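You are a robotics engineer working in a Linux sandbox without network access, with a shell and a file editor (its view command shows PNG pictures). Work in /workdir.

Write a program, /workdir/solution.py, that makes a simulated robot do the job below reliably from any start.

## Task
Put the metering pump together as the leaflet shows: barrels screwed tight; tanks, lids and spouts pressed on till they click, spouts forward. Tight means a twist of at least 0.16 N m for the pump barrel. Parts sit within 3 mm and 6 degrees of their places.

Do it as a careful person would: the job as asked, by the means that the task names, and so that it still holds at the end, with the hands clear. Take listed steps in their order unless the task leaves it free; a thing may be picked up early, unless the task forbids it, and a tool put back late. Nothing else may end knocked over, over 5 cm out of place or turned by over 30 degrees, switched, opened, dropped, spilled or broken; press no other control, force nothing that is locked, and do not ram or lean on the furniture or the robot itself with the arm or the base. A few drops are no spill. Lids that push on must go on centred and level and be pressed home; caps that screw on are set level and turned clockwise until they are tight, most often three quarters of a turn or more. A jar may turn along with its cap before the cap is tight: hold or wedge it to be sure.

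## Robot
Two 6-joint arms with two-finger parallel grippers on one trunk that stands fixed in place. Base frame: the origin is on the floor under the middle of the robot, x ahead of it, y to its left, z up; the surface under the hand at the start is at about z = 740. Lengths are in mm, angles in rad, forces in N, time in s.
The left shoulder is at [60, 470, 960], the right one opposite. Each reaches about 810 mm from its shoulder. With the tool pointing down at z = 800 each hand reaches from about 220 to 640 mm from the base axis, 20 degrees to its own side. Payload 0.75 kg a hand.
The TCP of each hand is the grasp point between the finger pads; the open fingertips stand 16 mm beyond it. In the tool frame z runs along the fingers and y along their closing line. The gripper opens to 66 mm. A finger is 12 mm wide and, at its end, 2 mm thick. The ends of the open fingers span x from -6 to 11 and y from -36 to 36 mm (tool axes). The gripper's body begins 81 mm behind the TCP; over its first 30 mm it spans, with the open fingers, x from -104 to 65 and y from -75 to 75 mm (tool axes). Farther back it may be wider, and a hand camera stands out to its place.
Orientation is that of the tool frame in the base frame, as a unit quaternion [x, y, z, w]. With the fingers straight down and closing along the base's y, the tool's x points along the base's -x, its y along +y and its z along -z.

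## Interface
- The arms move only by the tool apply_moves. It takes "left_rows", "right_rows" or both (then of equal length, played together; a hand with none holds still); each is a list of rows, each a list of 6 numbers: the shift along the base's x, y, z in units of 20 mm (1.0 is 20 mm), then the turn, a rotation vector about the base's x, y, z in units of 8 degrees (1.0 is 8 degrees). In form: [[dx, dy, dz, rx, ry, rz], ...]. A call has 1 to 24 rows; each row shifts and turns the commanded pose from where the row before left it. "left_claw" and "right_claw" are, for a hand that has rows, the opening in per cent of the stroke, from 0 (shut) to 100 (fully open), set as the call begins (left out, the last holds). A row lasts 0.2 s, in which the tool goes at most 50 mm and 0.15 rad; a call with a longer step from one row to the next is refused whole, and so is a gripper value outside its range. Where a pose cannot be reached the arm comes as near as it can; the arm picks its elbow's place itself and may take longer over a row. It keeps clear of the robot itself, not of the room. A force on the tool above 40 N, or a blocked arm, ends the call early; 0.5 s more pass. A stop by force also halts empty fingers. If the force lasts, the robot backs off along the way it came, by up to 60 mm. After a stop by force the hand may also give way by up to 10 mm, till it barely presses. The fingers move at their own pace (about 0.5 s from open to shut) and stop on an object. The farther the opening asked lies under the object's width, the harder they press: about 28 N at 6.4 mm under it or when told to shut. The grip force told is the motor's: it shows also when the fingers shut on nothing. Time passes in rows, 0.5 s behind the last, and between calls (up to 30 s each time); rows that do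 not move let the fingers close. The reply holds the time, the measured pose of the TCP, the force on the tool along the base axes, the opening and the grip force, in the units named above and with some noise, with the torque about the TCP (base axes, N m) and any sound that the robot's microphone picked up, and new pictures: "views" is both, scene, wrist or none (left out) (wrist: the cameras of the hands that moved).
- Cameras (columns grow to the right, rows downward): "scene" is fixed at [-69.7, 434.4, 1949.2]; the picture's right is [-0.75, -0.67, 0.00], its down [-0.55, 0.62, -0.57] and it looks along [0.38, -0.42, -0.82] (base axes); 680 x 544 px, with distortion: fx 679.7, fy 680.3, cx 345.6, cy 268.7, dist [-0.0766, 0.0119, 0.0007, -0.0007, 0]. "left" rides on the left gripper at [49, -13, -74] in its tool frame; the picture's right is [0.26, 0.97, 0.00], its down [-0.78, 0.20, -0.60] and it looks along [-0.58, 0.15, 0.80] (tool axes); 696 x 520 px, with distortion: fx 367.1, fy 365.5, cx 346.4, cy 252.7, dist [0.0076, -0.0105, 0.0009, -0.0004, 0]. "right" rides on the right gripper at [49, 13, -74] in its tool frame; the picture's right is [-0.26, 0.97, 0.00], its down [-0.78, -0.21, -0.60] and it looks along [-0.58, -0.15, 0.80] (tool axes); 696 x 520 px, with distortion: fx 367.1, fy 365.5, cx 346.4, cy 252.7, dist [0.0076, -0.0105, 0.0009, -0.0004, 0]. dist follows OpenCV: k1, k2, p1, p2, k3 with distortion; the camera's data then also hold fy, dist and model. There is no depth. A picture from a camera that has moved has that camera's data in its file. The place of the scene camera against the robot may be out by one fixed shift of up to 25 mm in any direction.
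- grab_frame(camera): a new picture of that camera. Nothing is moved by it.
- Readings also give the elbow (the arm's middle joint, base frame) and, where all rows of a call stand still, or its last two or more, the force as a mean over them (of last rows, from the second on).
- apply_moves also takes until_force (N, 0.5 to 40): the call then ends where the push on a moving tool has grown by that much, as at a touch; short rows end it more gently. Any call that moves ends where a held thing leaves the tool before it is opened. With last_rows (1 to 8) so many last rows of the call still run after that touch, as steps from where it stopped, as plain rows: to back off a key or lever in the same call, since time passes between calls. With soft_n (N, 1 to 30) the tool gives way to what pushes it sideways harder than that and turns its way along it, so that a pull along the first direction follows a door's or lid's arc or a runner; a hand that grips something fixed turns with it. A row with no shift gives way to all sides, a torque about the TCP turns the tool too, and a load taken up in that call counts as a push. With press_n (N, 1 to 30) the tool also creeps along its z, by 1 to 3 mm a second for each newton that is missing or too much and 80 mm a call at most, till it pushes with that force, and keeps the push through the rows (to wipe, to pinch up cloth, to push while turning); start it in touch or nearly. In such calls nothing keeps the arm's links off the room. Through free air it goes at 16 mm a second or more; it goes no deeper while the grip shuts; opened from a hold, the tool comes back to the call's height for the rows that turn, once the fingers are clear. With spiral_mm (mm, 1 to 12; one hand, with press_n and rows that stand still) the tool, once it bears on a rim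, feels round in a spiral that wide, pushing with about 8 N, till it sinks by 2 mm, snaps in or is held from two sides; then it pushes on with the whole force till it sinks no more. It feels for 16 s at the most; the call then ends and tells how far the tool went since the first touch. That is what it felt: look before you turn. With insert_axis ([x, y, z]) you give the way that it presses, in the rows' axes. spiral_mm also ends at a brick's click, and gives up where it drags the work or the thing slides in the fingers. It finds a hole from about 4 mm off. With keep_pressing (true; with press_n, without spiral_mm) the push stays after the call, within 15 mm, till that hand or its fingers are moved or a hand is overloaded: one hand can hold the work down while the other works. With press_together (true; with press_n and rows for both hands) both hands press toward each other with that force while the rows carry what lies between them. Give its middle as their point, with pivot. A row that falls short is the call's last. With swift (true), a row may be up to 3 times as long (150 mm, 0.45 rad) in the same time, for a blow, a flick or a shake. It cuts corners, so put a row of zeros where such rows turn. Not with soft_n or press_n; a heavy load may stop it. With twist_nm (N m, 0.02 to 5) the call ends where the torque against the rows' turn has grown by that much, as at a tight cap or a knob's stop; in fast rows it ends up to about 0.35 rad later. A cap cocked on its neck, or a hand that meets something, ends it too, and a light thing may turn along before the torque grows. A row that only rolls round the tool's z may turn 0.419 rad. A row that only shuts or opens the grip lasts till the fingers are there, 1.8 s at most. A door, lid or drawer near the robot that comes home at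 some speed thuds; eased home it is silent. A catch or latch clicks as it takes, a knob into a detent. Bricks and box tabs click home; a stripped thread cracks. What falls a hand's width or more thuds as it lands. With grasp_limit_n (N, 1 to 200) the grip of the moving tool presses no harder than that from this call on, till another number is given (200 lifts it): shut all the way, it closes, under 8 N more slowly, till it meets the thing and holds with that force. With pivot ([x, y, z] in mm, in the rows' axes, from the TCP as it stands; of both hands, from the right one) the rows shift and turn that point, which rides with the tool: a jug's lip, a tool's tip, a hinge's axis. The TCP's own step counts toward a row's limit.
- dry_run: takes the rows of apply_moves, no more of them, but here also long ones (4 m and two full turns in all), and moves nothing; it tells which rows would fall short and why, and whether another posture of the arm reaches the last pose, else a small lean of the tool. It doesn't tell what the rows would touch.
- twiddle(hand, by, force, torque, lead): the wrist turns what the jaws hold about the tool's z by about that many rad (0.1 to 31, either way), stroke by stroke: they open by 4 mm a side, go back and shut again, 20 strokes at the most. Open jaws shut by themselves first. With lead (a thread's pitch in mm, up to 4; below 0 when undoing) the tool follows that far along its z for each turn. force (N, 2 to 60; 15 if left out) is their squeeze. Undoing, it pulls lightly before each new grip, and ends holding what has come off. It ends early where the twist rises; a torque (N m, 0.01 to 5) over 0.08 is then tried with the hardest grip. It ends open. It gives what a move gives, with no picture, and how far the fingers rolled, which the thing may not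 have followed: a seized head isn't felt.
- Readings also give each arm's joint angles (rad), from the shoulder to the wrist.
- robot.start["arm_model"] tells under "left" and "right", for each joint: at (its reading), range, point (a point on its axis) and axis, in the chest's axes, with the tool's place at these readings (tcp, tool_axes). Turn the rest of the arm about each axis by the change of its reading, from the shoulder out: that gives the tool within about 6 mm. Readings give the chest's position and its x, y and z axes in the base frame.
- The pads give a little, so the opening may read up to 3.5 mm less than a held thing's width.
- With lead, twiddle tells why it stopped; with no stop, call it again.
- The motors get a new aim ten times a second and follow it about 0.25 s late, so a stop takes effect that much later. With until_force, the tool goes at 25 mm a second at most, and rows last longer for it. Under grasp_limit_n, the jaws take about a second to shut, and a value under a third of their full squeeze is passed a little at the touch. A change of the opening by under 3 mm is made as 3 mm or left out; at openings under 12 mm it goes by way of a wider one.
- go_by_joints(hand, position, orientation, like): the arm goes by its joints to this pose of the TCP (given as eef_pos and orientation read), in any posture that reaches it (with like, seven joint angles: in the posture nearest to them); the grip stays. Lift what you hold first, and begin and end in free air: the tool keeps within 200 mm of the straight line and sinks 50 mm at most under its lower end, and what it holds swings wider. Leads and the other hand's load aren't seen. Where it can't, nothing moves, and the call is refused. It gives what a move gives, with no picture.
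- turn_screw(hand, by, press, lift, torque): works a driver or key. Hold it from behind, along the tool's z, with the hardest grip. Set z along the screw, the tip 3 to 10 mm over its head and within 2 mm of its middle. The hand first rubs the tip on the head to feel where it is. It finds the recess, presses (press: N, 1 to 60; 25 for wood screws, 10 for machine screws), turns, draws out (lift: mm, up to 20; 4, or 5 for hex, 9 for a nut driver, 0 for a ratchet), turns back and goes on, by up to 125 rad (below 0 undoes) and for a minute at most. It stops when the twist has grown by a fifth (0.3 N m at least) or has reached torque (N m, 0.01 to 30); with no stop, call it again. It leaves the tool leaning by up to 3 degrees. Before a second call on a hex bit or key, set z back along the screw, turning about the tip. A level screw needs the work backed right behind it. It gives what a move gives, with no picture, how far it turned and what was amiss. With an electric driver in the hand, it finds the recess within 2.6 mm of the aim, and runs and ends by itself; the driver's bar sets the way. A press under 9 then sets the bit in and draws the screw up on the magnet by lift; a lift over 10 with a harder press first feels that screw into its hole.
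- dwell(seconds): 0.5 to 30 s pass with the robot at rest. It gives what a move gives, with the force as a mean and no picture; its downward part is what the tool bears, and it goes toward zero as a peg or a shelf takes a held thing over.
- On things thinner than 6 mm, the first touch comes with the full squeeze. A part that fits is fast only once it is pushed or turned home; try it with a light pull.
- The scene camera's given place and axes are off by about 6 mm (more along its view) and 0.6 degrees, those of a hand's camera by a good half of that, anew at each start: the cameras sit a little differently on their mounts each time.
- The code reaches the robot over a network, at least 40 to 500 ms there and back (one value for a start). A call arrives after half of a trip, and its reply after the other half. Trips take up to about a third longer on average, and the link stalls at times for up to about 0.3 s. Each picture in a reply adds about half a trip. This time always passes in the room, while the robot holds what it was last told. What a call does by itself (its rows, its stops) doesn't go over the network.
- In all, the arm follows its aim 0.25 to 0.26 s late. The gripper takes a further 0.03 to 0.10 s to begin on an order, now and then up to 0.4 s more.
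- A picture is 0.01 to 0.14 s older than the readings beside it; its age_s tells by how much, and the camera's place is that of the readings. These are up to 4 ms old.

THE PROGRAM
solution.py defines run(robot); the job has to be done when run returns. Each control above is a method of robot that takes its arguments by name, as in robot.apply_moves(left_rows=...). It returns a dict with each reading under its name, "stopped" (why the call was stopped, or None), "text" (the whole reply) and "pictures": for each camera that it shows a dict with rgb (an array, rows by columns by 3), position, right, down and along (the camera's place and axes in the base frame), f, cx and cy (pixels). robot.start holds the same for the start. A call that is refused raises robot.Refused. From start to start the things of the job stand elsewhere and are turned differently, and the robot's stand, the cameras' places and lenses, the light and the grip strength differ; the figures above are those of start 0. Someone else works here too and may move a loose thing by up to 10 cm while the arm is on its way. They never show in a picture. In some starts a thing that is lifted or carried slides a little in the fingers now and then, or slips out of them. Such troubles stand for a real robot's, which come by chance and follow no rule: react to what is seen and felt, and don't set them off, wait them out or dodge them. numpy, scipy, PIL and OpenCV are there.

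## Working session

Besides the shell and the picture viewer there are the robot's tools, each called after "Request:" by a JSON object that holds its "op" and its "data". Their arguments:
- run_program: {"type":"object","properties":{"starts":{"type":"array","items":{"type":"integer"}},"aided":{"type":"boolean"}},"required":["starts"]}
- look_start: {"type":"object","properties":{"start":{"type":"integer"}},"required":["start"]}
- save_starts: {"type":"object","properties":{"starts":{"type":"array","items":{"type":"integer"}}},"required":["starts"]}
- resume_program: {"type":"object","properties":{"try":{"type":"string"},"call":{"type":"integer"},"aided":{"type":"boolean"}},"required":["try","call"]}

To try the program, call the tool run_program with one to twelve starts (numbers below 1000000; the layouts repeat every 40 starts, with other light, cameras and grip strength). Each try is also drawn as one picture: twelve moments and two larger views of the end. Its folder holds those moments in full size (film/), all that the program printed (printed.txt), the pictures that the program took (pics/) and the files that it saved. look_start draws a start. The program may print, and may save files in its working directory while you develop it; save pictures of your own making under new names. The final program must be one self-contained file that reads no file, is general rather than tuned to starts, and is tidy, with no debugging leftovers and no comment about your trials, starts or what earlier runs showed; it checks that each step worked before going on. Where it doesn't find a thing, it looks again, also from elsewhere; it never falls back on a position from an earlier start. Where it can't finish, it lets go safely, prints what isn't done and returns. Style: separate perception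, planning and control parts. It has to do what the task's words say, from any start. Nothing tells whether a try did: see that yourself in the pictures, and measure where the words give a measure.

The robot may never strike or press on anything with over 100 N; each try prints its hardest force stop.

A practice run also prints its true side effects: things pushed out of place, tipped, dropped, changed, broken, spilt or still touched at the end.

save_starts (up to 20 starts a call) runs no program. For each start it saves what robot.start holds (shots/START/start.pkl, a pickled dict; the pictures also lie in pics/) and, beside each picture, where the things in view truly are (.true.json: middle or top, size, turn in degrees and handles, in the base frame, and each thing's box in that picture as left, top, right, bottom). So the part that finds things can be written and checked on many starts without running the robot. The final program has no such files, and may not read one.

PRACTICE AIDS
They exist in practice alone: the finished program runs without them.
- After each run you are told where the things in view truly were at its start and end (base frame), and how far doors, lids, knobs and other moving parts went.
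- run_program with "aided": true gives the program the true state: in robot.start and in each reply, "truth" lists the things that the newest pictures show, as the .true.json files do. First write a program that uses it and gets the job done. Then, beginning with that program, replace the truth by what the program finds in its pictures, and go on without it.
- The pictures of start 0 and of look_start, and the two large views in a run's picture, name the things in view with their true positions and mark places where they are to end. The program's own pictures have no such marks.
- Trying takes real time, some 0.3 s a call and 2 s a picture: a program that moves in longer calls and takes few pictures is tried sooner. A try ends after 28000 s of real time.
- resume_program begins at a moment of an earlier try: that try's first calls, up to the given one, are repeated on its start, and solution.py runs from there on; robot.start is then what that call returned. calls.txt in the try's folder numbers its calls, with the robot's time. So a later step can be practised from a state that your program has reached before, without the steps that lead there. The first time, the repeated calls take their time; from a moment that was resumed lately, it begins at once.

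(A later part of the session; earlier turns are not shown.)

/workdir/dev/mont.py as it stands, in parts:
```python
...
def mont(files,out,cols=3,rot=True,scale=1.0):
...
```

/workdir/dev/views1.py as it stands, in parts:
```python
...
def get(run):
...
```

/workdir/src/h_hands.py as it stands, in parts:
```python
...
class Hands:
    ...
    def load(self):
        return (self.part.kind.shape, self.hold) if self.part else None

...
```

```bash
cd /workdir/src; cat g_control.py h_hands.py; cd ../dev; cat exp8.py exp7.py rec.py fake.py
```

```text
from f2_plan import *
# =============================================================================================
# Control: moving an arm with soft joints
# =============================================================================================


class Trouble(Exception):
    """A step that did not work."""


def camera_pose(picture):
    axes = np.array([picture["right"], picture["down"], picture["along"]]).T
    return pose(picture["position"], Rotation.from_matrix(axes).as_matrix())


class Arm:
    """Sends an arm along postures. The commands lead each joint by its friction and its load."""

    STIFFNESS = np.array([90, 300, 700, 100, 300, 50]) * 1000.0       # N mm per rad
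    FRICTION = np.array([2, 7.5, 5, 2, 3, 2]) / 1000                  # rad of lag without a load
    GEAR_LOSS = np.array([0, 0.48, 0.6, 0, 0, 0])                     # more lag, as a share of the sag
    RUN_UP = np.array([4, 12, 7, 5, 5, 5]) / 1000                     # rad

    def __init__(self, robot, hand):
        self.robot, self.hand, start = robot, hand, robot.start
        self.origin = np.round(np.add(start["chest position"], start["arm_model"][hand]["point"][1]))
        self._read(start)
        mount = inverse(shifted(arm_chain(self.q)[2], self.origin)) @ camera_pose(start["pictures"][hand])
        self.kinematics = Kinematics(pose(self.origin), mount)
        self.lighting = Lighting()
        self.sounds = []
        outward = rot_z(math.copysign(0.3, self.origin[1]))
        self.parked = arm_joints(pose(outward @ [330, 0, 130], outward @ DOWN))
        self._let_be()

    @property
    def tool(self):
        return self.kinematics.tool(self.q)

    def _read(self, reply):
        """Takes in the readings; the pose reading adds a digit to the joint readings."""
        self.reply, hand = reply, self.hand
        coarse = np.array(reply[f"{hand}_joint angles"])[[0, 1, 3, 4, 5, 6]] * JOINT_SIGNS[hand]
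        read = pose(reply[f"{hand}_eef_pos"] - self.origin, Rotation.from_quat(reply[f"{hand}_orientation"]).as_matrix())
        weight, slopes = spread(0.06, 0.04), jacobian(coarse)
        self.q = coarse + np.linalg.solve(slopes.T @ weight @ slopes + np.eye(6) / 0.0005 ** 2,
                                          slopes.T @ weight @ difference(read, arm_chain(coarse)[2]))
        self.opening = reply[f"{hand}_gripper_width"]
        self.force = np.array(reply.get(f"{hand}_mean force", reply[f"{hand}_wrist_force"]))
        self.torque = np.array(reply[f"{hand}_wrist_torque"])

    def _let_be(self):
        """The robot's command now is the one that holds the arm where it stands."""
        self.wanted, self.way = self.q, np.zeros(6)
        self.aim = self._aim_at(self.q, 0 * Z)

    def _aim_at(self, q, push):
        sag = weight_torques(q) / self.STIFFNESS
        load = jacobian(q)[:3].T @ (self.kinematics.shoulder[:3, :3].T @ push) / self.STIFFNESS
        return arm_chain(q - sag + load + self.way * (self.FRICTION + self.GEAR_LOSS * np.abs(sag)))[2]

    def _rows_to(self, aim):
        step = difference(aim, self.aim)
        count = int(max(np.linalg.norm(step[:3]) / 48, np.linalg.norm(step[3:]) / 0.145)) + 1
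        self.aim = aim
        return [(np.r_[step[:3] / 20, np.degrees(step[3:]) / 8] / count).tolist()] * count

    def _send(self, rows, **options):
        while rows:
            cut = len(rows) if len(rows) <= 24 else min(24, len(rows) - 4)
            batch, rows = rows[:cut], rows[cut:]
            extras = {key: value for key, value in options.items() if key != "views" or not rows}
            self._read(self.robot.apply_moves(**{f"{self.hand}_rows": batch}, **extras))
            text = self.reply["text"]
            self.sounds += [line for line in text.splitlines() if "sound" in line]
            if self.reply["stopped"] or "out of reach" in text:
                self._let_be()
                raise Trouble(f"the {self.hand} arm was stopped ({self.reply['stopped'] or 'out of reach'})")

    def follow(self, path, push=0 * Z, touching=False, rest=1, **options):
        """Goes through the postures. Unless the hand touches something, its lag is learnt at the end."""
        rows, reached = [], self.wanted if touching else self.q
        for k, q in enumerate(path):
            back = ((q - reached) * self.way <= 0) & (np.abs(q - reached) > 1e-3)
            self.way = np.where(back, np.sign(q - reached), self.way)
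            if k == 0 and back[1:3].any():
                rows += self._rows_to(self._aim_at(reached, push))
            rows += self._rows_to(self._aim_at(q, push))
            reached = np.where((q - reached) * self.way > 0, q, reached)
        self.wanted = path[-1]
        self._send(rows + [[0.0] * 6] * rest, **options)
        if not touching:
            lag = difference(self._aim_at(self.q, push), self.aim)
            self.aim = displaced(self.aim, lag * [1, 1, 1, 0.6, 0.6, 0.6])

    def press(self, tool, push, **options):
        """Holds a tool pose against something, with a force."""
        self.wanted = self.kinematics.solve(tool)
        self._send(self._rows_to(self._aim_at(self.wanted, push)) + [[0.0] * 6] * 2, **options)

    def glide(self, tool, step=8.0, **options):
        """Goes straight to a tool pose."""
        start = self.kinematics.tool(self.wanted) if options.get("touching") else self.tool
        path = line(self.kinematics, start, tool, step)
        if path is None:
            raise Trouble(f"a place is out of the {self.hand} arm's reach")
        self.follow(path, **options)

    def set_opening(self, opening, **options):
        self._send([[0.0] * 6] * 2, **{f"{self.hand}_claw": min(100.0, 100 * opening / FULL_OPENING)}, **options)

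    def look(self):
        """A view from the hand's camera, with the arm at rest."""
        self._send([[0.0] * 6], views="wrist")
        view = View(self.reply["pictures"][self.hand], self.kinematics.camera(self.q), self.lighting)
        view.hide_fingers(self.tool, self.opening)
        view.arm, view.posture = self, self.q
        return view

    def settle(self, tool, point=0 * Z, heading=-Z, tolerance=0.35):
        """Comes to a tool pose along a heading again and again, until a point (in tool axes) is in its place.

        Each joint makes a short run-up, so that its friction acts the same way every time and further on.
        """
        q = self.kinematics.solve(tool)
        self.way = np.where(self.kinematics.solve(shifted(tool, 3 * heading)) > q, 1, -1)
        offset, run_up = 0 * Z, self.way * self.RUN_UP
        for _ in range(6):
            self.wanted = self.kinematics.solve(shifted(tool, offset))
            if not in_range(self.wanted):
                raise Trouble(f"a place is out of the {self.hand} arm's reach")
            self.way = -self.way
            rows = self._rows_to(self._aim_at(self.wanted - run_up, 0 * Z)) + [[0.0] * 6]
            self.way = -self.way
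            for share in (1, 0.6, 0.3, 0):
                rows += self._rows_to(self._aim_at(self.wanted - share * run_up, 0 * Z))
            self._send(rows)
            miss = move(self.tool, point) - move(tool, point)
            trace('    settle', miss, np.degrees(difference(self.tool, tool)[3:])) #dev
            if np.linalg.norm(miss - 0.6 * heading * (miss @ heading)) < tolerance:
                break
            offset = offset - miss

    def advance(self, shift, push=0 * Z, **options):
        """Shifts the wanted pose on, without a change in the way that the joints are led."""
        self.wanted = self.kinematics.solve(shifted(self.kinematics.tool(self.wanted), shift))
        self._send(self._rows_to(self._aim_at(self.wanted, push)), **options)
from g_control import *
# =============================================================================================
# Control: taking, carrying and leaving parts
# =============================================================================================


class Hands:
    """Both arms, of which one works at a time while the other is parked."""

    def __init__(self, robot, world):
        self.arms, self.world = [Arm(robot, hand) for hand in ("left", "right")], world
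        self.arm = None         # the one that is not parked
        self.part = None        # what it holds
        self.grasp = None

    @property
    def hold(self):
        """The held part's pose in tool axes."""
        return inverse(self.grasp.tool)

    @property
    def load(self):
        return (self.part.kind.shape, self.hold) if self.part else None

    @property
    def held_pose(self):
        return self.arm.tool @ self.hold

    def travel(self, arm, posture):
        if self.arm not in (None, arm):
            self.park()
        self.arm = arm
        way = route(arm.kinematics, Space(self.world.bodies()), arm.q, posture, arm.opening, self.load)
        if way is None:
            raise Trouble(f"there is no clear way for the {arm.hand} arm")
        arm.follow(np.vstack([sweep(*leg) for leg in zip([arm.q, *way], way)]))

    def park(self):
        if self.arm:
            self.travel(self.arm, self.arm.parked)
        self.arm = None

    def take(self, part, visit):
        arm, grasp = visit.arm, visit.grasp
        arm.set_opening(grasp.opening)
        self.travel(arm, arm.kinematics.solve(grasp.standoff(visit.tool)))
        view = arm.look()
        fit = fit_pose([view], part.kind.shape, visit.pose, spread([5, 5, 0.5], [0.5, 0.5, 3]), self.world.bodies(part))
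        trace('  before grasp', round(fit.share, 2), round(fit.found), difference(fit.pose, visit.pose) * [1, 1, 1, 57, 57, 57]) #dev
        tool = fit.pose @ grasp.tool
        arm.glide(tool @ pose(-Z * min(grasp.back, 14)), step=12)
        arm.settle(tool, tolerance=1.0)
        arm.set_opening(0)
        arm.set_opening(0)
        trace('  shut', arm.opening, grasp.width, arm.reply[arm.hand + '_finger_force'], difference(arm.tool, tool) * [1, 1, 1, 57, 57, 57]) #dev
        hold = inverse(arm.tool) @ fit.pose
        hold = turned(hold, align(hold[:3, 2], unit(hold[:3, 2] * [1, 0, 1])), move(hold, grasp.point))
        hold = shifted(hold, -Y * move(hold, grasp.point)[1])
        self.part, self.grasp, part.pose = part, replace(grasp, tool=inverse(hold)), None
        arm.glide(shifted(arm.tool, Z * visit.station.lift), step=5)
        self.check_hold(arm.look())

    def check_hold(self, view):
        tool, start = self.arm.tool, self.held_pose
        prior = spread_about(start, pose(move(start, self.grasp.point), tool[:3, :3]), [2, 0.5, 2], [1, 4, 1.5])
        fit = fit_pose([view], self.part.kind.shape, start, prior, self.world.bodies(), (16, 10, 6, 4, 3, 3))
        trace('  hold', round(fit.share, 2), round(fit.found), difference(inverse(tool) @ fit.pose, self.hold) * [1, 1, 1, 57, 57, 57], self.arm.opening) #dev
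        self.grasp = replace(self.grasp, tool=inverse(fit.pose) @ tool)

    def let_go(self):
        arm, part, grasp = self.arm, self.part, self.grasp
        part.pose, self.part = self.held_pose, None
        arm.set_opening(grasp.opening)
        arm.set_opening(grasp.opening)
        arm.glide(grasp.standoff(part.pose @ grasp.tool), step=8)
import sys; sys.path.insert(0,'/workdir/dev')
from fake import *
from h_hands import *
def setup(robot):
    robot=Recorder(robot); log=open('log.txt','w'); TRACE.append(lambda *a:print(f'[{robot.n-1}]',*a,file=log,flush=True))
    W=World(); H=Hands(robot,W); truth={(t['name'],tuple(t['centre'])):t for t in robot.start['truth']}
    for a in H.arms: a.follow(sweep(a.q,a.parked),**{a.hand+'_claw':100})
    robot.grab_frame(camera='scene'); truth.update({(t['name'],tuple(t['centre'])):t for t in robot.truth})
    B=np.array([t['centre'] for t in truth.values() if t['name']=='pump base'][0],float); B[2]=750; robot.B=B
    for a in H.arms: a.kinematics=Kinematics(shifted(a.kinematics.shoulder,-B),a.kinematics.mount)
    for t in truth.values():
        t['c']=np.array(t['centre'])-B
        if kind_of(t):
            T=true_pose(t)
            if not any(p.pose is not None and np.linalg.norm(p.pose[:3,3]-T[:3,3])<5 for p in W.parts): [p for p in W.parts if p.kind is kind_of(t) and p.pose is None][0].pose=T
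    W.fixtures+=[(RACK,pose()),(LEAFLET,pose([245,0,-10],rot_y(LEAFLET_LEAN)))]
    for a in H.arms:
        for turn,pitch,dist in((0,15,360),(-75,10,300),(75,10,300),(0,40,270),(35,-15,300),(-35,25,230)):
            q=viewpoint(a.kinematics,Space(W.bodies()),np.array([0,0,30.]),dist,66,None,np.radians(turn),np.radians(pitch))
            if q is None: continue
            H.travel(a,q); v=a.look(); T=pose()
            if len(a.kinematics.sightings)<4: s,T=search_base(v,30,np.zeros(2),90,np.radians(np.arange(-12,13,3)))
            f=fit_pose([v],BASE,T,spread(30,8),[(BOARD,T)],(25,16,10,6,4,3,3)); trace(a.hand,round(f.share,2),difference(f.pose,pose())*[1,1,1,57,57,57])
            if f.share>0.6: a.kinematics.learn(a.q,inverse(v.camera)@f.pose,f.information)
    return robot,W,H
def true_now(robot,kind,near):
    c=[(np.linalg.norm(np.array(t['centre'])-robot.B-near),np.array(t['centre'])-robot.B,t['yaw'],t['tilt'],np.array(t['foot_top_z'])-750) for t in robot.truth if kind_of(t) is kind]
    return min(c,key=lambda x:x[0])[1:] if c else None
def station(kind,T,lift,swing=0): return Station(T@TURNS if kind.round else T@TURNS[::12] if kind is YOKE else T[None],lift,swing)
def mount(robot,W,H,part,side):
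    kind=part.kind; trace('=====',kind.name,side); seat=station(kind,W.seat(kind,side),kind.entry+9,np.radians(60)*(kind.family=='barrel'))
    a,b=Transfer(H.arms,kind,Space(W.bodies(part))).plan(station(kind,part.pose,25),seat,lambda:[])
    trace(a.arm.hand,'pitch',np.degrees(np.arccos(-a.grasp.tool[2,2])),a.grasp.width); H.take(part,a); arm=H.arm
    a,b=Transfer([arm],kind,Space(W.bodies()),(arm,H.grasp)).plan(seat,seat,lambda:[])
    spin=inverse(W.seat(kind,side))@b.pose
    H.travel(arm,arm.kinematics.solve(shifted(b.tool,Z*(seat.lift+12)))); arm.glide(shifted(b.tool,Z*seat.lift))
    v=arm.look(); H.check_hold(v); held=[(kind.shape,H.held_pose)]
    f=fit_pose([v],BASE,W.base,spread([1.5,1.5,0.7],[0.2,0.2,0.4]),W.bodies()[1:]+held,(8,5,3,3)); trace('  base',round(f.share,2),round(f.found),difference(f.pose,W.base)*[1,1,1,57,57,57]); W.base=f.pose
    for s in W.supports(kind,side):
        f=fit_pose([v],s.kind.shape,s.pose,spread([1.5,1.5,0.7],[1,1,1]),W.bodies(s)+held,(10,6,4,3,3)); trace('  support',round(f.share,2),round(f.found),difference(f.pose,s.pose)*[1,1,1,57,57,57]); s.pose=f.pose
    goal=W.seat(kind,side)@spin; tool=goal@H.grasp.tool; foot=H.hold[:3,3]
    def state(tag): trace('   ',tag,'at',(H.held_pose-goal)[:3,3],np.degrees(difference(H.held_pose,goal)[3:]),'F',arm.force,'T',arm.torque,arm.opening,arm.sounds); arm.sounds.clear()
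    tight=10.7 if kind.family=='tank' else kind.entry
    if kind.family=='tank': arm.settle(shifted(tool,Z*(kind.entry+3)),foot,1)
    h=tight+3; arm.settle(shifted(tool,Z*h),foot); state('start')
    while h>-14:
        h-=2.5; arm.glide(shifted(tool,Z*h),touching=True); state(f'h {h:.1f}')
        if (H.held_pose-goal)[2,3]-h>3: break
    for F in (5,10,15,20,25,30):
        if F>kind.push+5: break
        h=(H.held_pose-goal)[2,3]; arm.press(shifted(tool,Z*(h-1)),-Z*F); state(f'push {F}')
    arm.press(arm.tool,-Z*2); state('eased'); v=arm.look(); trace('  truth',true_now(robot,kind,goal[:3,3]))
    if kind.family=='barrel':
        angles=np.radians(np.arange(-96,97,8)); sp=Space(W.bodies())
        def at(a,h): return shifted(goal,Z*h)@pose(R=rot_z(a))@H.grasp.tool
        ok=[in_range(arm.kinematics.solve(at(a,0))) and np.isfinite(crowding_cost(arm.kinematics,sp,[at(a,0)],H.grasp.opening)) for a in angles]
        lo=hi=12
        while lo>0 and ok[lo-1]: lo-=1
        while hi<21 and ok[hi+1]: hi+=1
        trace('  range',lo,hi); k=12; total=0; stops=0
        while total<1200:
            h=(H.held_pose-goal)[2,3]; rows=[]; q0=arm.q
            try: arm.follow(arm.kinematics.solve(np.array([at(angles[i],h-0.03*(k-i)) for i in range(k-1,lo-1,-1)])),touching=True,push=-Z*(3 if total==0 else 0),twist_nm=0.25+0.15*stops*(side>0),rest=0)
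            except Trouble as e: trace('  STOP',e); stops+=1
            now=yaw_of(inverse(goal)@H.held_pose); total+=np.degrees(angles[k]-now); state(f'turn {total:.0f}')
            arm.set_opening(H.grasp.opening); arm.look(); trace('  truth',true_now(robot,kind,goal[:3,3])); h=max(0,4.5-total/240)
            if stops>2: break
            arm.follow(arm.kinematics.solve(np.array([at(a,h) for a in angles[lo:hi+1] if a>now-0.01]+[at(angles[hi],h)]))); arm.settle(at(angles[hi],h),tolerance=1.5); k=hi
            arm.set_opening(0); state('regrip')
    H.let_go(); v=arm.look(); part.side,part.mounted=side,True
    part.pose=pose(part.pose[:3,3],goal[:3,:3]); f=fit_pose([v],kind.shape,part.pose,spread(2,2),W.bodies(part),(10,6,4,3,3)); part.pose=f.pose
    trace('  after',round(f.share,2),round(f.found),(f.pose-goal)[:3,3],np.degrees(difference(f.pose,goal)[3:]),'truth',true_now(robot,kind,goal[:3,3]))
def run(robot):
    robot,W,H=setup(robot)
    try:
        for step in LEAFLET_STEPS:
            for k,side in ((1,-1),(0,1)) if len(step)>1 else ((0,0),):
                part=[p for p in W.parts if p.kind is step[k] and not p.mounted][0]
                try: mount(robot,W,H,part,side)
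                except Trouble as e:
                    trace('TROUBLE',e); H.arm.set_opening(66); H.arm.glide(shifted(H.arm.tool,Z*60)); H.part=None; part.mounted,part.side,part.pose=True,side,W.seat(part.kind,side)
        H.park()
    except Exception:
        import traceback; trace(traceback.format_exc())
    robot.grab_frame(camera='scene')
import sys; sys.path.insert(0,'/workdir/dev')
from rec import *
from g_control import *
def run(robot):
    robot=Recorder(robot); arms=[Arm(robot,h) for h in('left','right')]; out=open('views.pkl','wb')
    truth={(t['name'],tuple(t['centre'])):t for t in robot.start['truth']}
    def park(a):
        s=1 if a.hand=='left' else -1
        return arm_joints(pose(rot_z(s*0.3)@[330,0,130],rot_z(s*0.3)@DOWN))
    for a in arms: a.follow(sweep(a.q,park(a)),**{a.hand+'_claw':100})
    p=robot.grab_frame(camera='scene')['pictures']['scene']; truth.update({(t['name'],tuple(t['centre'])):t for t in robot.truth})
    v=View(p,camera_pose(p),Lighting()); s,B=search_base(v,780,np.array([480,0]),330,np.radians(np.arange(-180,180,6))); print(s,B[:3,3])
    for a in arms: a.kinematics=Kinematics(inverse(B)@a.kinematics.shoulder,a.kinematics.mount)
    guard=Shape(boxes=[((0,-450,0),(2,450,282),WHITE)]); lid=Shape(boxes=[((-150,-450,0),(260,450,100),UNKNOWN)])
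    space=Space([(lid,pose()),(guard,pose([205,0,-10],rot_y(LEAFLET_LEAN)))])
    def travel(a,q):
        r=route(a.kinematics,space,a.q,q,66)
        if r is None: print('no route'); return False
        for k,via in enumerate(r): a.follow(sweep(a.q,via),rest=0)
        return True
    def snap(a,tag):
        v=a.look(); pickle.dump(dict(tag=tag,hand=a.hand,q=a.q,opening=a.opening,n=robot.n-1),out); out.flush()
        truth.update({(t['name'],tuple(t['centre'])):t for t in robot.truth}); return v
    for a in arms:
        for turn,pitch,dist in((0,15,360),(-75,10,300),(75,10,300),(0,40,270),(35,-15,300),(-35,25,230)):
            q=viewpoint(a.kinematics,space,np.array([0,0,30.]),dist,66,None,np.radians(turn),np.radians(pitch))
            if q is None or not travel(a,q): print('skip',turn,pitch); continue
            v=snap(a,'base'); T=pose()
            if len(a.kinematics.sightings)<4: s,T=search_base(v,30,np.zeros(2),90,np.radians(np.arange(-12,13,3)))
            f=fit_pose([v],BASE,T,spread(30,8),[(BOARD,T)],(25,16,10,6,4,3,3))
            print(a.hand,'s',round(s,2),round(f.share,2),round(f.found),difference(f.pose,pose())*[1,1,1,57,57,57],'err',(a.tool-a.kinematics.tool(q))[:3,3])
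            if f.share>0.6: a.kinematics.learn(a.q,inverse(v.camera)@f.pose,f.information)
        print(a.kinematics.errors)
        s=1 if a.hand=='left' else -1
        for x,y in((-60,180),(-60,360),(40,360),(40,180),(170,180),(170,360)):
            q=viewpoint(a.kinematics,space,np.array([x,s*y,20.]),340,66,None,0,np.radians(5))
            if q is not None and travel(a,q): snap(a,'survey')
            else: print('no survey',x,y)
        Bt=[t['centre'] for t in truth.values() if t['name']=='pump base'][0]
        done=[]
        for t in list(truth.values()):
            c=np.array(t['centre'])-[Bt[0],Bt[1],750]
            if c[1]*s<100 or t['name'] in('pump leaflet',) or any(np.linalg.norm(c-d)<5 for d in done): continue
            done.append(c)
            for turn,pitch,dist in((-40,25,200),(40,5,210)):
                q=viewpoint(a.kinematics,space,c,dist,66,None,np.radians(turn),np.radians(pitch))
                if q is None: q=viewpoint(a.kinematics,space,c,260,66,None,np.radians(turn),np.radians(pitch))
                if q is not None and travel(a,q): snap(a,t['name'])
                else: print('no view',t['name'],c)
        # convergence of small corrections
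        q=viewpoint(a.kinematics,space,np.array([0,0,30.]),260,66); travel(a,q); T=a.tool; rng=np.random.default_rng(0)
        for i in range(3):
            T2=shifted(T,np.r_[rng.normal(0,5,2),40]); a.glide(T2,step=15)
            for dz in (20,8,6,4,2):
                T2=shifted(T,[0,0,dz]); a.glide(T2); print(dz,difference(a.tool,T2)*[1,1,1,57,57,57])
        a.follow(sweep(a.q,park(a)))
    robot.grab_frame(camera='scene')
    pickle.dump(([a.kinematics for a in arms],list(truth.values())),open('kin.pkl','wb'))
"dev only: records calls and views"
import sys,pickle,time,cv2,numpy as np
sys.path.insert(0,'/workdir/src')
np.set_printoptions(precision=2,suppress=True,linewidth=200)
class Recorder:
    def __init__(s,robot): s.robot=robot; s.Refused=robot.Refused; s.truth=robot.start.get('truth'); s.start=robot.start; s.f=open('calls.pkl','wb'); s.n=0; s.dump('start',{},robot.start)
    def dump(s,name,kw,r):
        d=dict(r); d['pictures']={c:{**p,'rgb':cv2.imencode('.png',np.ascontiguousarray(p['rgb']))[1]} for c,p in r.get('pictures',{}).items()}
        pickle.dump((name,kw,d),s.f); s.f.flush(); s.n+=1
        if r.get('truth'): s.truth=r['truth']
    def __getattr__(s,name):
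        def call(**kw):
            r=getattr(s.robot,name)(**kw); s.dump(name,kw,r); return r
        return call
def load(path):
    out=[]
    with open(path,'rb') as f:
        while True:
            try: out.append(pickle.load(f))
            except (EOFError,pickle.UnpicklingError): return out
def decode(d):
    return {**d,'pictures':{c:{**p,'rgb':cv2.imdecode(p['rgb'],1)} for c,p in d['pictures'].items()}}
class Replay:
    class Refused(Exception): pass
    class End(BaseException): pass
    def __init__(s,run): s.calls=load(f'/workdir/runs/{run}/calls.pkl'); s.start=decode(s.calls[0][2]); s.n=1; s.truth=s.start.get('truth')
    def __getattr__(s,name):
        def call(**kw):
            if s.n>=len(s.calls): raise s.End()
            n,k,d=s.calls[s.n]; s.n+=1
            if n!=name or set(k)!=set(kw): print('DIVERGED at',s.n-1,n,list(k),name,list(kw)); raise s.End()
            if d.get('truth'): s.truth=d['truth']
            return decode(d)
        return call
"dev: layouts from truth for offline planning"
from rec import *
from layouts import layout
from g_control import *
KINDS={k.name:k for s in LEAFLET_STEPS for k in s}
def kind_of(t):
    n,s=t['name'],t.get('size',[0])[0]
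    return KINDS.get({'pump barrel':'blue barrel' if s>35 else 'red barrel','tank lid':'blue lid' if s>50 else 'red lid','piston':'blue piston' if s>15 else 'red piston'}.get(n,n))
def true_pose(t):
    k=kind_of(t); c=np.array(t['c'],float); yaw=np.radians(t['yaw']); tilt=np.radians(t['tilt'])
    if k is SPOUT and tilt<0.3: R=rot_z(yaw+np.pi/2); return pose(np.r_[c[:2],t['foot_top_z'][0]-750]+R[:,0]*21,R)
    if k is YOKE and tilt<0.3: return pose(np.r_[c[:2],t['foot_top_z'][0]-750],rot_z(yaw+np.pi/2))
    if tilt<0.05: return pose(np.r_[c[:2],t['foot_top_z'][0]-750])
    R=rot_z(0)@rot_y(tilt); return pose(c-R[:,2]*t['size'][2]/2,R)
RACK=Shape(boxes=[((-85,-400,0),(-45,-180,12),WOOD)])
class FakeArm:
    def __init__(s,h,B): s.hand=h; s.kinematics=Kinematics(pose(np.array([60,470 if h=='left' else -470,960.])-B),pose())
```

View /workdir/start0/pics/000_scene.png

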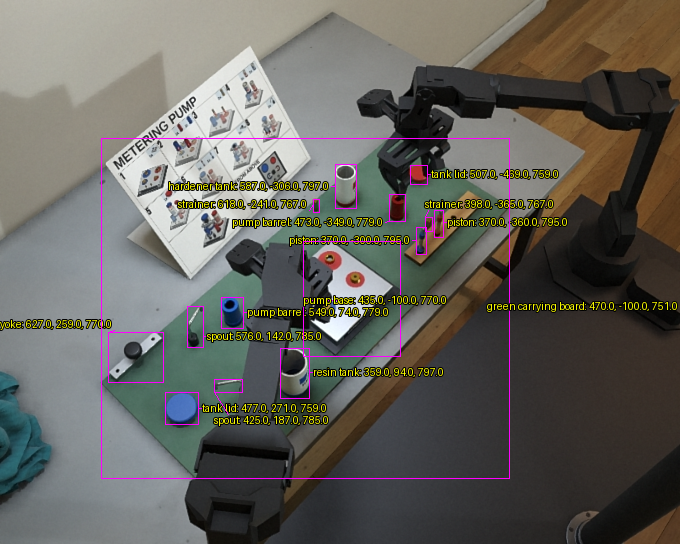

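```bash
cd /workdir; ls runs/012_start20 runs/012_start20/film | head -40; cat dev/pic.py dev/util.py dev/layouts.py dev/views1.py dev/dims.py; cat runs/013_start5/log.txt | head -70
```

```text
runs/012_start20:
calls.pkl
calls.txt
film
film.png
log.txt
pics
printed.txt
solution.py

runs/012_start20/film:
00_0s.png
01_39s.png
02_78s.png
03_126s.png
04_181s.png
05_286s.png
06_399s.png
07_578s.png
08_678s.png
09_835s.png
10_977s.png
11_1121s.png
"pic.py run n n n ... : montage of the pictures of calls"
from rec import *
from mont import mont
C=load(f'/workdir/runs/{sys.argv[1]}/calls.pkl'); ims=[]
for n in map(int,sys.argv[2:]):
    while not C[n][2]['pictures']: n-=1
    for c,p in decode(C[n][2])['pictures'].items():
        im=np.ascontiguousarray((255*(p['rgb'][:,:,::-1]/255)**0.8).astype(np.uint8)); im=cv2.rotate(im,cv2.ROTATE_180) if c!='scene' else im; cv2.putText(im,str(n),(5,25),0,0.9,(0,255,255),2); ims.append(im)
mont(ims,'/tmp/m.png',min(len(ims),2 if len(ims)<5 else 3),False,1.0 if len(ims)<5 else 0.75)
import sys,pickle,json,time
sys.path.insert(0,'/workdir/src'); sys.path.insert(0,'/workdir/dev')
from c_vision import *
from mont import mont
np.set_printoptions(precision=2,suppress=True,linewidth=200)
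def campose(p): 
    return pose(p['position'],Rotation.from_matrix(np.array([p['right'],p['down'],p['along']]).T).as_matrix())
def readpose(r,h): return pose(r[h+'_eef_pos'],Rotation.from_quat(r[h+'_orientation']).as_matrix())
def loadpic(run,r,h):
    p=dict(r['pics'][h]); p['rgb']=cv2.imread(f'/workdir/runs/{run}/'+p['file'])[:,:,::-1]; return p
def draw(view,items,others=(),zoom=1,gamma=0.7,edges=True):
    im=np.ascontiguousarray((255*(view.rgb[:,:,::-1]/255)**gamma).astype(np.uint8))
    im[view.free==0]=im[view.free==0]//2+[40,0,40]
    if zoom!=1: im=cv2.resize(im,None,fx=zoom,fy=zoom,interpolation=cv2.INTER_CUBIC)
    for k,(s,T) in enumerate(items):
        o=visible_outline(view,s,T,[*items[:k],*items[k+1:],*others])
        if not len(o.points): continue
        off,cl=find_edges(view,o,3)
        for p,f,c in zip(o.pixels,off,cl):
            cv2.circle(im,tuple(np.rint(((p+.5)*zoom-.5)*16).astype(int).tolist()),12,(0,255,0) if c>0.2 and abs(f)<1.2 else (0,255,255) if c>0.2 else (255,0,255),-1,cv2.LINE_AA,4)
    return im
import json,glob,numpy as np,pickle
def layout(k):
    T={}
    for f in glob.glob(f'/workdir/shots/{k}/**/*.true.json',recursive=True):
        d=json.load(open(f)); d=d if isinstance(d,list) else d['things']
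        for t in d: T[(t['name'],tuple(t['centre']))]=t
    B=[np.array(t['centre'])+([0,0,0] if t['name']=='pump base' else [65,200,0] if t['size'][0]==18 else [65,260,0]) for t in T.values() if t['name'] in('pump base','piston')][0]; B[2]=750
    return B,[{**t,'c':np.array(t['centre'])-B} for t in T.values()]
if __name__=='__main__':
    for k in range(40):
        B,T=layout(k); print(k,B[:2].astype(int),len(T),[ (*t['c'][:2].astype(int).tolist(),int(t['yaw'])) for t in T if t['name'] in('pump leaflet',)],[(t['name'][-6:],*t['c'].astype(int).tolist(),int(t['yaw']),t['tilt']) for t in T if t['name'] not in('pump leaflet','green carrying board') and (t['tilt']>2 or t['foot_top_z'][0]<748)])
    print(sorted({t['name'] for t in T})); print([t for t in layout(10)[1] if t['tilt']>5 or 'leaf' in t['name']])
from rec import *
from util import draw,mont,json
from g_control import *
def get(run):
    "views of an exp7 run with final calibration; truth in the base's frame"
    C=load(f'/workdir/runs/{run}/calls.pkl'); tags=load(f'/workdir/runs/{run}/views.pkl'); R=Replay(run); arms={h:Arm(R,h) for h in('left','right')}
    truth={}
    for n,k,d in C:
        for t in d.get('truth') or []: truth.setdefault((t['name'],round(t['centre'][0]/8),round(t['centre'][1]/8)),t)
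    Bt=np.array([t['centre'] for t in truth.values() if t['name']=='pump base'][0]); Bt[2]=750
    for a in arms.values(): a.kinematics=Kinematics(shifted(a.kinematics.shoulder,-Bt),a.kinematics.mount)
    views=[]
    for t in tags:
        a=arms[t['hand']]; v=View(decode(C[t['n']][2])['pictures'][a.hand],a.kinematics.camera(t['q']),a.lighting); v.hide_fingers(a.kinematics.tool(t['q']),t['opening']); v.arm,v.posture,v.tag=a,t['q'],t['tag']; views.append(v)
        if t['tag']=='base':
            s,T=search_base(v,30,np.zeros(2),90,np.radians(np.arange(-12,13,3))); f=fit_pose([v],BASE,T,spread(30,8),[(BOARD,T)],(25,16,10,6,4,3,3))
            if f.share>0.6: a.kinematics.learn(t['q'],inverse(v.camera)@f.pose,f.information)
    for v in views:
        v.camera=v.arm.kinematics.camera(v.posture); v.hide_fingers(v.arm.kinematics.tool(v.posture),66); v.hand=v.arm.hand; v.kin=v.arm.kinematics; del v.arm
    T=[{**t,'c':np.array(t['centre'])-Bt} for t in truth.values()]
    return views,T
if __name__=='__main__':
    for k in (5,4,6,8): pickle.dump(get(f'010_start{k}'),open(f'/tmp/v{k}.pkl','wb'))
    views,T=pickle.load(open('/tmp/v5.pkl','rb'))
    ims=[]
    for t in T:
        if t['name'] not in('yoke','spout','piston','strainer','tank lid'): continue
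        vs=sorted([v for v in views if v.tag==t['name'] and v.sees(v.project(t['c']))],key=lambda v:np.linalg.norm(v.project(t['c'])-[346,132]))[:1]
        for v in vs:
            p=v.project(t['c']).astype(int); im=cv2.getRectSubPix((255*(v.rgb[:,:,::-1]/255)**0.7).astype(np.uint8),(170,190),tuple(p.astype(float))); ims.append(im)
    mont(ims[:8],'/tmp/m.png',4,True,2.3)
from util import *
from scipy.spatial import cKDTree
def fit_dims(make,D,free,obs,reaches=(6,5,4,3,3,2,2),prior=spread(30,8),sd=3.,verbose=True):
    "obs: list of [view,T,others,prior or None]; T is changed in place"
    D={k:x+(0.011*(i+1) if k in free else 0) for i,(k,x) in enumerate(D.items())}; D0=dict(D)
    for reach in reaches:
        S=make(D); Ss=[]
        for k in free:
            for e in (1e-3,-1e-3):
                S2=make({**D,k:D[k]+e})
                if len(S2.edges(Z)[0])==len(S.edges(Z)[0]): break
            Ss.append((S2,e))
        eq=[]
        for o in obs:
            v,T,others=o[:3]
            line=visible_outline(v,S,T,others)
            if len(line.points)<10: eq.append(None); continue
            rows,off,w=edge_equations(v,T,line,reach)
            eye=move(inverse(T),v.eye); P=S.edges(eye)[0]; idx=cKDTree(P).query(line.points)[1]
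            G=np.stack([(((S2.edges(eye)[0][idx]-P[idx])/e@T[:3,:3].T)*rows[:,:3]).sum(1) for S2,e in Ss],1)
            eq.append((rows,G,off,w))
        dd=np.zeros(len(free)); steps=[np.zeros(6) for _ in obs]
        for scale in np.geomspace(reach,0.6,6):
            H=np.eye(len(free))/sd**2; g=-np.array([D[k]-D0[k] for k in free])/sd**2; keep=[]
            for e,s,o in zip(eq,steps,obs):
                if e is None: keep.append(None); continue
                rows,G,off,w=e; t=w/(1+((off-rows@s-G@dd)/scale)**2)**2
                A=np.linalg.inv((rows.T*t)@rows+(o[3] if len(o)>3 else prior)); B=(rows.T*t)@G; b=(rows.T*t)@off
                H+=(G.T*t)@G-B.T@A@B; g+=(G.T*t)@off-B.T@A@b; keep.append((A,B,b))
            dd=np.linalg.solve(H,g); steps=[np.zeros(6) if k is None else k[0]@(k[2]-k[1]@dd) for k in keep]
        for k,x in zip(free,dd): D[k]+=x
        for o,s in zip(obs,steps): o[1]=displaced(o[1],s)
        found=sum(e[3][np.abs(e[2]-e[0]@s-e[1]@dd)<1].sum() for e,s in zip(eq,steps) if e is not None); tot=sum(e[3].sum() for e in eq if e is not None)
    sig=np.sqrt(np.diag(np.linalg.inv(H)))
    if verbose: print('found',round(found),'of',round(tot),' '.join(f'{k}={D[k]:.2f}({s:.2f})' for k,s in zip(free,sig)))
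    return D
[3] left [-0.57  0.33  1.58 -0.18  1.01  0.66]
[5]   first [-0.14 -0.08  1.11]
[6]     settle [-0.41  0.01 -0.6 ] [-0.05 -0.2  -0.35]
[7]     settle [-0.16  0.31  0.47] [-0.05 -0.2  -0.34]
[8]     settle [ 0.62  0.42 -0.24] [ 0.18 -0.31 -0.13]
[9]     settle [-0.01  0.03  0.61] [ 0.13 -0.32 -0.25]
[10]   down [ 0.1  -0.37  0.73]
[11]   down [-0.3  -0.22  0.51]
[12]   down [ 0.53 -0.79  0.24]
[13]   down [ 0.   -0.56  0.64]
[14]   wait [-0.53 -0.21 -1.26] [ 1.35  0.12  5.2  -3.24  4.89  3.59]
[15]   wait [-0.82 -0.07 -1.96] [ 1.7   0.71  6.59 -3.75  5.88  3.5 ]
[16]   wait [-1.55 -0.83 -2.5 ] [1.41 1.71 7.26 1.9  6.09 4.2 ]
[16] left [-0.73  0.48  1.29  0.    1.34 -0.15]
[18]   first [-0.53 -0.43  0.33]
[19]     settle [ 0.84  0.51 -0.48] [-0.11 -0.09  0.14]
[20]     settle [ 0.09 -0.53  0.9 ] [ 0.04 -0.24  0.09]
[21]     settle [ 0.54  0.44 -0.26] [ 0.03 -0.29  0.15]
[22]     settle [-0.12  0.07 -0.65] [-0.21 -0.12  0.16]
[23]   down [-0.1   0.05  0.14]
[24]   down [-0.18  0.04 -0.2 ]
[25]   down [-0.3  -0.14  0.35]
[26]   down [-0.47  0.03 -0.1 ]
[27]   wait [-0.88  0.22 -0.98] [-2.78 -0.71  4.02 -2.    5.   -0.7 ]
[28]   wait [-1.02  0.6  -2.19] [-2.36  0.94  5.41 -0.35  5.88 -0.42]
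[29]   wait [-1.33  0.65 -2.69] [-1.96  1.26  6.56 -0.26  6.41 -0.28]
[29] left [-0.75  0.8   0.76 -0.02  1.32  0.07]
[31]   first [ 0.64 -1.02  1.52]
[32]     settle [-0.18  0.49 -3.98] [0.07 0.17 0.16]
[33]     settle [-0.12 -0.4   0.69] [0.08 0.2  0.18]
[34]     settle [ 0.15 -0.11 -0.29] [-0.05  0.03  0.21]
[35]   down [-0.55 -0.71  0.62]
[36]   down [-0.01 -1.25  2.73]
[37]   down [-0.47 -0.71  1.62]
[38]   down [-0.11 -0.95  2.81]
[39]   wait [-0.79 -0.92  2.22] [ 2.12  5.06 13.46  0.03 11.08 -4.5 ]
[40]   wait [-1.09 -0.91  2.51] [ 2.42  6.45 15.06  0.11 11.3  -4.59]
[41]   wait [-1.2  -0.88  2.63] [ 2.57  7.81 17.26 -0.07 12.69 -4.62]
[41] left [-0.96  0.72  1.09  0.64  0.66 -0.89]
[43]   first [ 0.9  -1.29  0.5 ]
[44]     settle [-0.39  0.87 -1.01] [-0.07  0.08 -0.  ]
[45]     settle [ 1.21 -0.02  1.09] [-0.23 -0.31  0.09]
[46]     settle [ 0.38 -0.1   0.58] [-0.18 -0.27  0.19]
[47]     settle [-0.08  0.65 -0.31] [-0.17 -0.35  0.05]
[48]     settle [ 0.06  0.38 -0.39] [-0.23 -0.19  0.17]
[49]     settle [ 0.03 -1.23  1.2 ] [-0.31 -0.21  0.21]
[50]   down [-0.22 -1.06  0.91]
[51]   down [-0.62 -1.05  0.91]
[52]   down [-0.8 -0.7  1.3]
[53]   down [-0.64 -1.06  1.18]
[54]   wait [-0.76 -0.72  0.01] [-1.89 -3.78  8.    3.13  6.57  1.52]
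[55]   wait [-1.35 -0.54 -0.88] [-1.34 -3.52  9.51  2.68  5.95  1.87]
[56]   wait [-1.3  -0.51 -1.59] [-1.38 -2.38  9.66  3.38  6.65  1.81]
[56] left [-0.77  0.4   1.57 -0.36  0.5   0.52]
[58]   first [-0.79  1.18 -0.14]
[59]     settle [ 0.81 -0.56  0.42] [-0.09 -0.01  0.08]
[60]     settle [-0.4  -0.14 -0.15] [ 0.05 -0.12  0.04]
[61]     settle [-0.46 -0.63  0.94] [-0.22 -0.17 -0.24]
[62]     settle [ 0.37  0.51 -0.74] [-0.03 -0.11  0.16]
[63]     settle [-0.14  0.49 -2.25] [-0.09  0.04  0.1 ]
[64]     settle [ 0.59 -0.54  1.27] [-0.02 -0.03  0.09]
[65]   down [-0.31 -0.67  1.74]
[66]   down [-0.49 -0.43  1.44]
[67]   down [-0.86 -0.4   1.13]
[68]   down [-0.26 -0.81  2.23]
[69]   wait [-0.67 -0.6   0.96] [  1.93   3.74  -4.83  -5.54  -3.81 -10.69]
[70]   wait [-1.22 -0.45  0.13] [  2.37   4.25  -3.45  -5.33  -3.8  -10.74]
[71]   wait [-1.43  0.09 -0.47] [  2.04   4.12  -1.79  -5.68  -3.79 -10.79]
[71] left [-0.69  0.59  1.13  0.05  1.26 -0.32]
[73]   first [-0.06  0.06  0.21]
```

```bash
cd /workdir/dev; ls -la /tmp/v*.pkl; cat t_plan.py mont.py; cat > /tmp/a.py <<'E'
import sys; sys.path.insert(0,'/workdir/dev')
from views1 import *
views,T=pickle.load(open('/tmp/v6.pkl','rb'))
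print([(v.hand[0],v.tag) for v in views])
ims=[cv2.rotate(np.ascontiguousarray((255*(v.rgb[:,:,::-1]/255)**0.8).astype(np.uint8)),cv2.ROTATE_180) for v in views if v.tag=='survey']
mont(ims,'/tmp/m.png',4,False,0.65)
for t in T: print(t['name'],t['c'],t.get('size'),t.get('yaw'),t.get('tilt'))
E
python /tmp/a.py
```

```text
-rw-r--r-- 1 agent agent 414085049 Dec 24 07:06 /tmp/v4.pkl
-rw-r--r-- 1 agent agent 414085030 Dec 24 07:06 /tmp/v5.pkl
-rw-r--r-- 1 agent agent 318530110 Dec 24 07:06 /tmp/v6.pkl
-rw-r--r-- 1 agent agent 207044503 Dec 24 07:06 /tmp/v8.pkl
from fake import *
def seat(kind,side):
    f=kind.family; s=np.array([1,side]); 
    xy={'barrel':BOSS*s,'piston':BOSS*s,'yoke':BOSS*[1,0],'spout':NIPPLE*s}.get(f,SPIGOT*s)
    z=kind.seat+{'lid':30,'piston':30,'yoke':42}.get(f,0); T=pose([*xy,z])
    return Station(T@TURNS if kind.round else T@TURNS[::12] if kind is YOKE else T[None],kind.entry+8,np.radians(60) if f=='barrel' else 0)
for kd in KINDS.values(): t=time.time(); print(kd.name,len(grasps_of(kd)),round(time.time()-t,2),end='; ')
for k in map(int,sys.argv[1:]):
    B,T=layout(k); arms=[FakeArm(h,B) for h in('left','right')]
    parts=[[kind_of(t),true_pose(t),False] for t in T if kind_of(t)]
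    leaf=[t for t in T if 'leaflet' in t['name']]; fixed=[(BASE,pose()),(BOARD,pose()),(TABLE,pose()),(RACK,pose()),(LEAFLET,pose([305,0,-10],rot_y(LEAFLET_LEAN)))]
    print('\n==',k,B[:2],end=' ')
    for step in LEAFLET_STEPS:
        sides=[1,-1] if B[1]<0 else [-1,1]
        if step[0] is SPOUT: sides=[-1,1]
        for side in sides[:len(step)]:
            kind=step[0 if side>0 or len(step)==1 else 1]; P=[p for p in parts if p[0] is kind and not p[2]]
            if not P: continue
            p=P[0]; space=Space(fixed+[(o[0].shape,o[1]) for o in parts if o is not p]); S=seat(kind,side); txt=''; t0=time.time()
            def rests():
                if kind is SPOUT: return [Station((p[1]@t)[None],20) for t in TURNS[::2]]
                out=[]
                for x in(-90,-20,50,120):
                    for y in(-330,-250,-170,170,250,330):
                        if space.part_clearance(Shape(stack([(14,60,50,0)])),pose([x,y,0]))<5: continue
                        out.append(Station(pose([x,y,0])@TURNS,20))
                        if tilt_of(p[1])>1: out+=[Station(pose([x,y,kind.shape.radius.max()])@t@pose(R=rot_y(np.pi/2))@pose(-kind.shape.centre)@TURNS,20,cost=2) for t in TURNS[::3]]
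                return out
            for leg in range(3):
                tr=Transfer(arms,kind,space); r=tr.plan(Station(p[1]@TURNS if kind.round else p[1][None],25),S,rests)
                if r is None: txt+=f'FAIL{p[1][:3,3].astype(int)}{[int(np.isfinite(b).sum()) for b in tr.best[:2]]}'; break
                a,b=r; p[1]=b.pose; G=a.grasp.tool; txt+=f"{a.arm.hand[0]}{np.degrees(np.arctan2(-G[2,0],-G[2,2])):.0f}"+('t' if a.grasp.width==6 else '')
                if b.station is S: break
                txt+='>'
            p[1]=S.poses[0]; p[2]=True
            print(f"{kind.family[:3]}{'+' if side>0 else '-'}:{txt}"+(f"({time.time()-t0:.0f}s)" if time.time()-t0>1.5 else ''),end=' ',flush=True)
import sys,cv2,numpy as np
def mont(files,out,cols=3,rot=True,scale=1.0):
    ims=[]
    for f in files:
        im=cv2.imread(f) if isinstance(f,str) else f
        if rot: im=cv2.rotate(im,cv2.ROTATE_180)
        im=cv2.resize(im,None,fx=scale,fy=scale,interpolation=cv2.INTER_AREA if scale<1 else cv2.INTER_CUBIC)
        if isinstance(f,str): cv2.putText(im,f.split('/')[-1][:-4],(5,18),0,0.55,(0,255,255),1)
        ims.append(im)
    H=max(i.shape[0] for i in ims);W=max(i.shape[1] for i in ims)
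    ims=[cv2.copyMakeBorder(i,0,H-i.shape[0],0,W-i.shape[1],0) for i in ims]
    while len(ims)%cols: ims.append(ims[0]*0)
    cv2.imwrite(out,np.vstack([np.hstack(ims[i:i+cols]) for i in range(0,len(ims),cols)]))
if __name__=='__main__':
    mont(sys.argv[3:],'/tmp/m.png',int(sys.argv[1]),True,float(sys.argv[2]))
[('l', 'base'), ('l', 'base'), ('l', 'base'), ('l', 'base'), ('l', 'base'), ('l', 'base'), ('l', 'survey'), ('l', 'survey'), ('l', 'survey'), ('l', 'survey'), ('l', 'survey'), ('l', 'survey'), ('l', 'yoke'), ('l', 'yoke'), ('l', 'resin tank'), ('l', 'resin tank'), ('l', 'tank lid'), ('l', 'tank lid'), ('l', 'pump barrel'), ('l', 'pump barrel'), ('l', 'spout'), ('l', 'spout'), ('l', 'spout'), ('l', 'spout'), ('l', 'teal t-shirt'), ('l', 'teal t-shirt'), ('r', 'base'), ('r', 'base'), ('r', 'base'), ('r', 'base'), ('r', 'base'), ('r', 'base'), ('r', 'survey'), ('r', 'survey'), ('r', 'survey'), ('r', 'survey'), ('r', 'survey'), ('r', 'survey'), ('r', 'strainer'), ('r', 'strainer')]
strainer [ 164. -184.   17.] [12.0, 12.0, 34.0] -20.0 0
piston [ -65. -200.   45.] [18.0, 18.0, 91.0] 90.0 0
strainer [ 224. -211.   -4.] [12.0, 12.0, 34.0] 91.0 90
piston [ -65. -260.   45.] [13.0, 13.0, 91.0] 90.0 0
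yoke [191. 371.  20.] [116.0, 34.0, 40.0] -93.0 0
resin tank [124. 198.  47.] [56.0, 56.0, 95.0] -170.0 0
tank lid [ 24. 342.   9.] [58.0, 58.0, 19.0] 107.0 0
pump barrel [-61. 198.  29.] [37.0, 35.0, 58.0] 58.0 0
spout [-77. 351.  35.] [20.0, 62.0, 70.0] -170.0 0
hardener tank [ 169. -361.   47.] [44.0, 44.0, 95.0] 101.0 0
tank lid [  32. -275.    9.] [46.0, 46.0, 19.0] 24.0 0
pump barrel [  67. -395.   29.] [33.0, 31.0, 58.0] -51.0 0
spout [-12. 268.  35.] [20.0, 62.0, 70.0] 82.0 0
pump base [ 0.  0. 20.] [200.0, 190.0, 41.0] -90.0 0
green carrying board [35.  0.  1.] [880.0, 340.0, 22.0] -90.0 0
pump leaflet [357.  32. 123.] [420.0, 193.0, 265.0] -86.0 0
teal t-shirt [272. 669.  36.] None None None
teal t-shirt [271. 668.  36.] None None None
```

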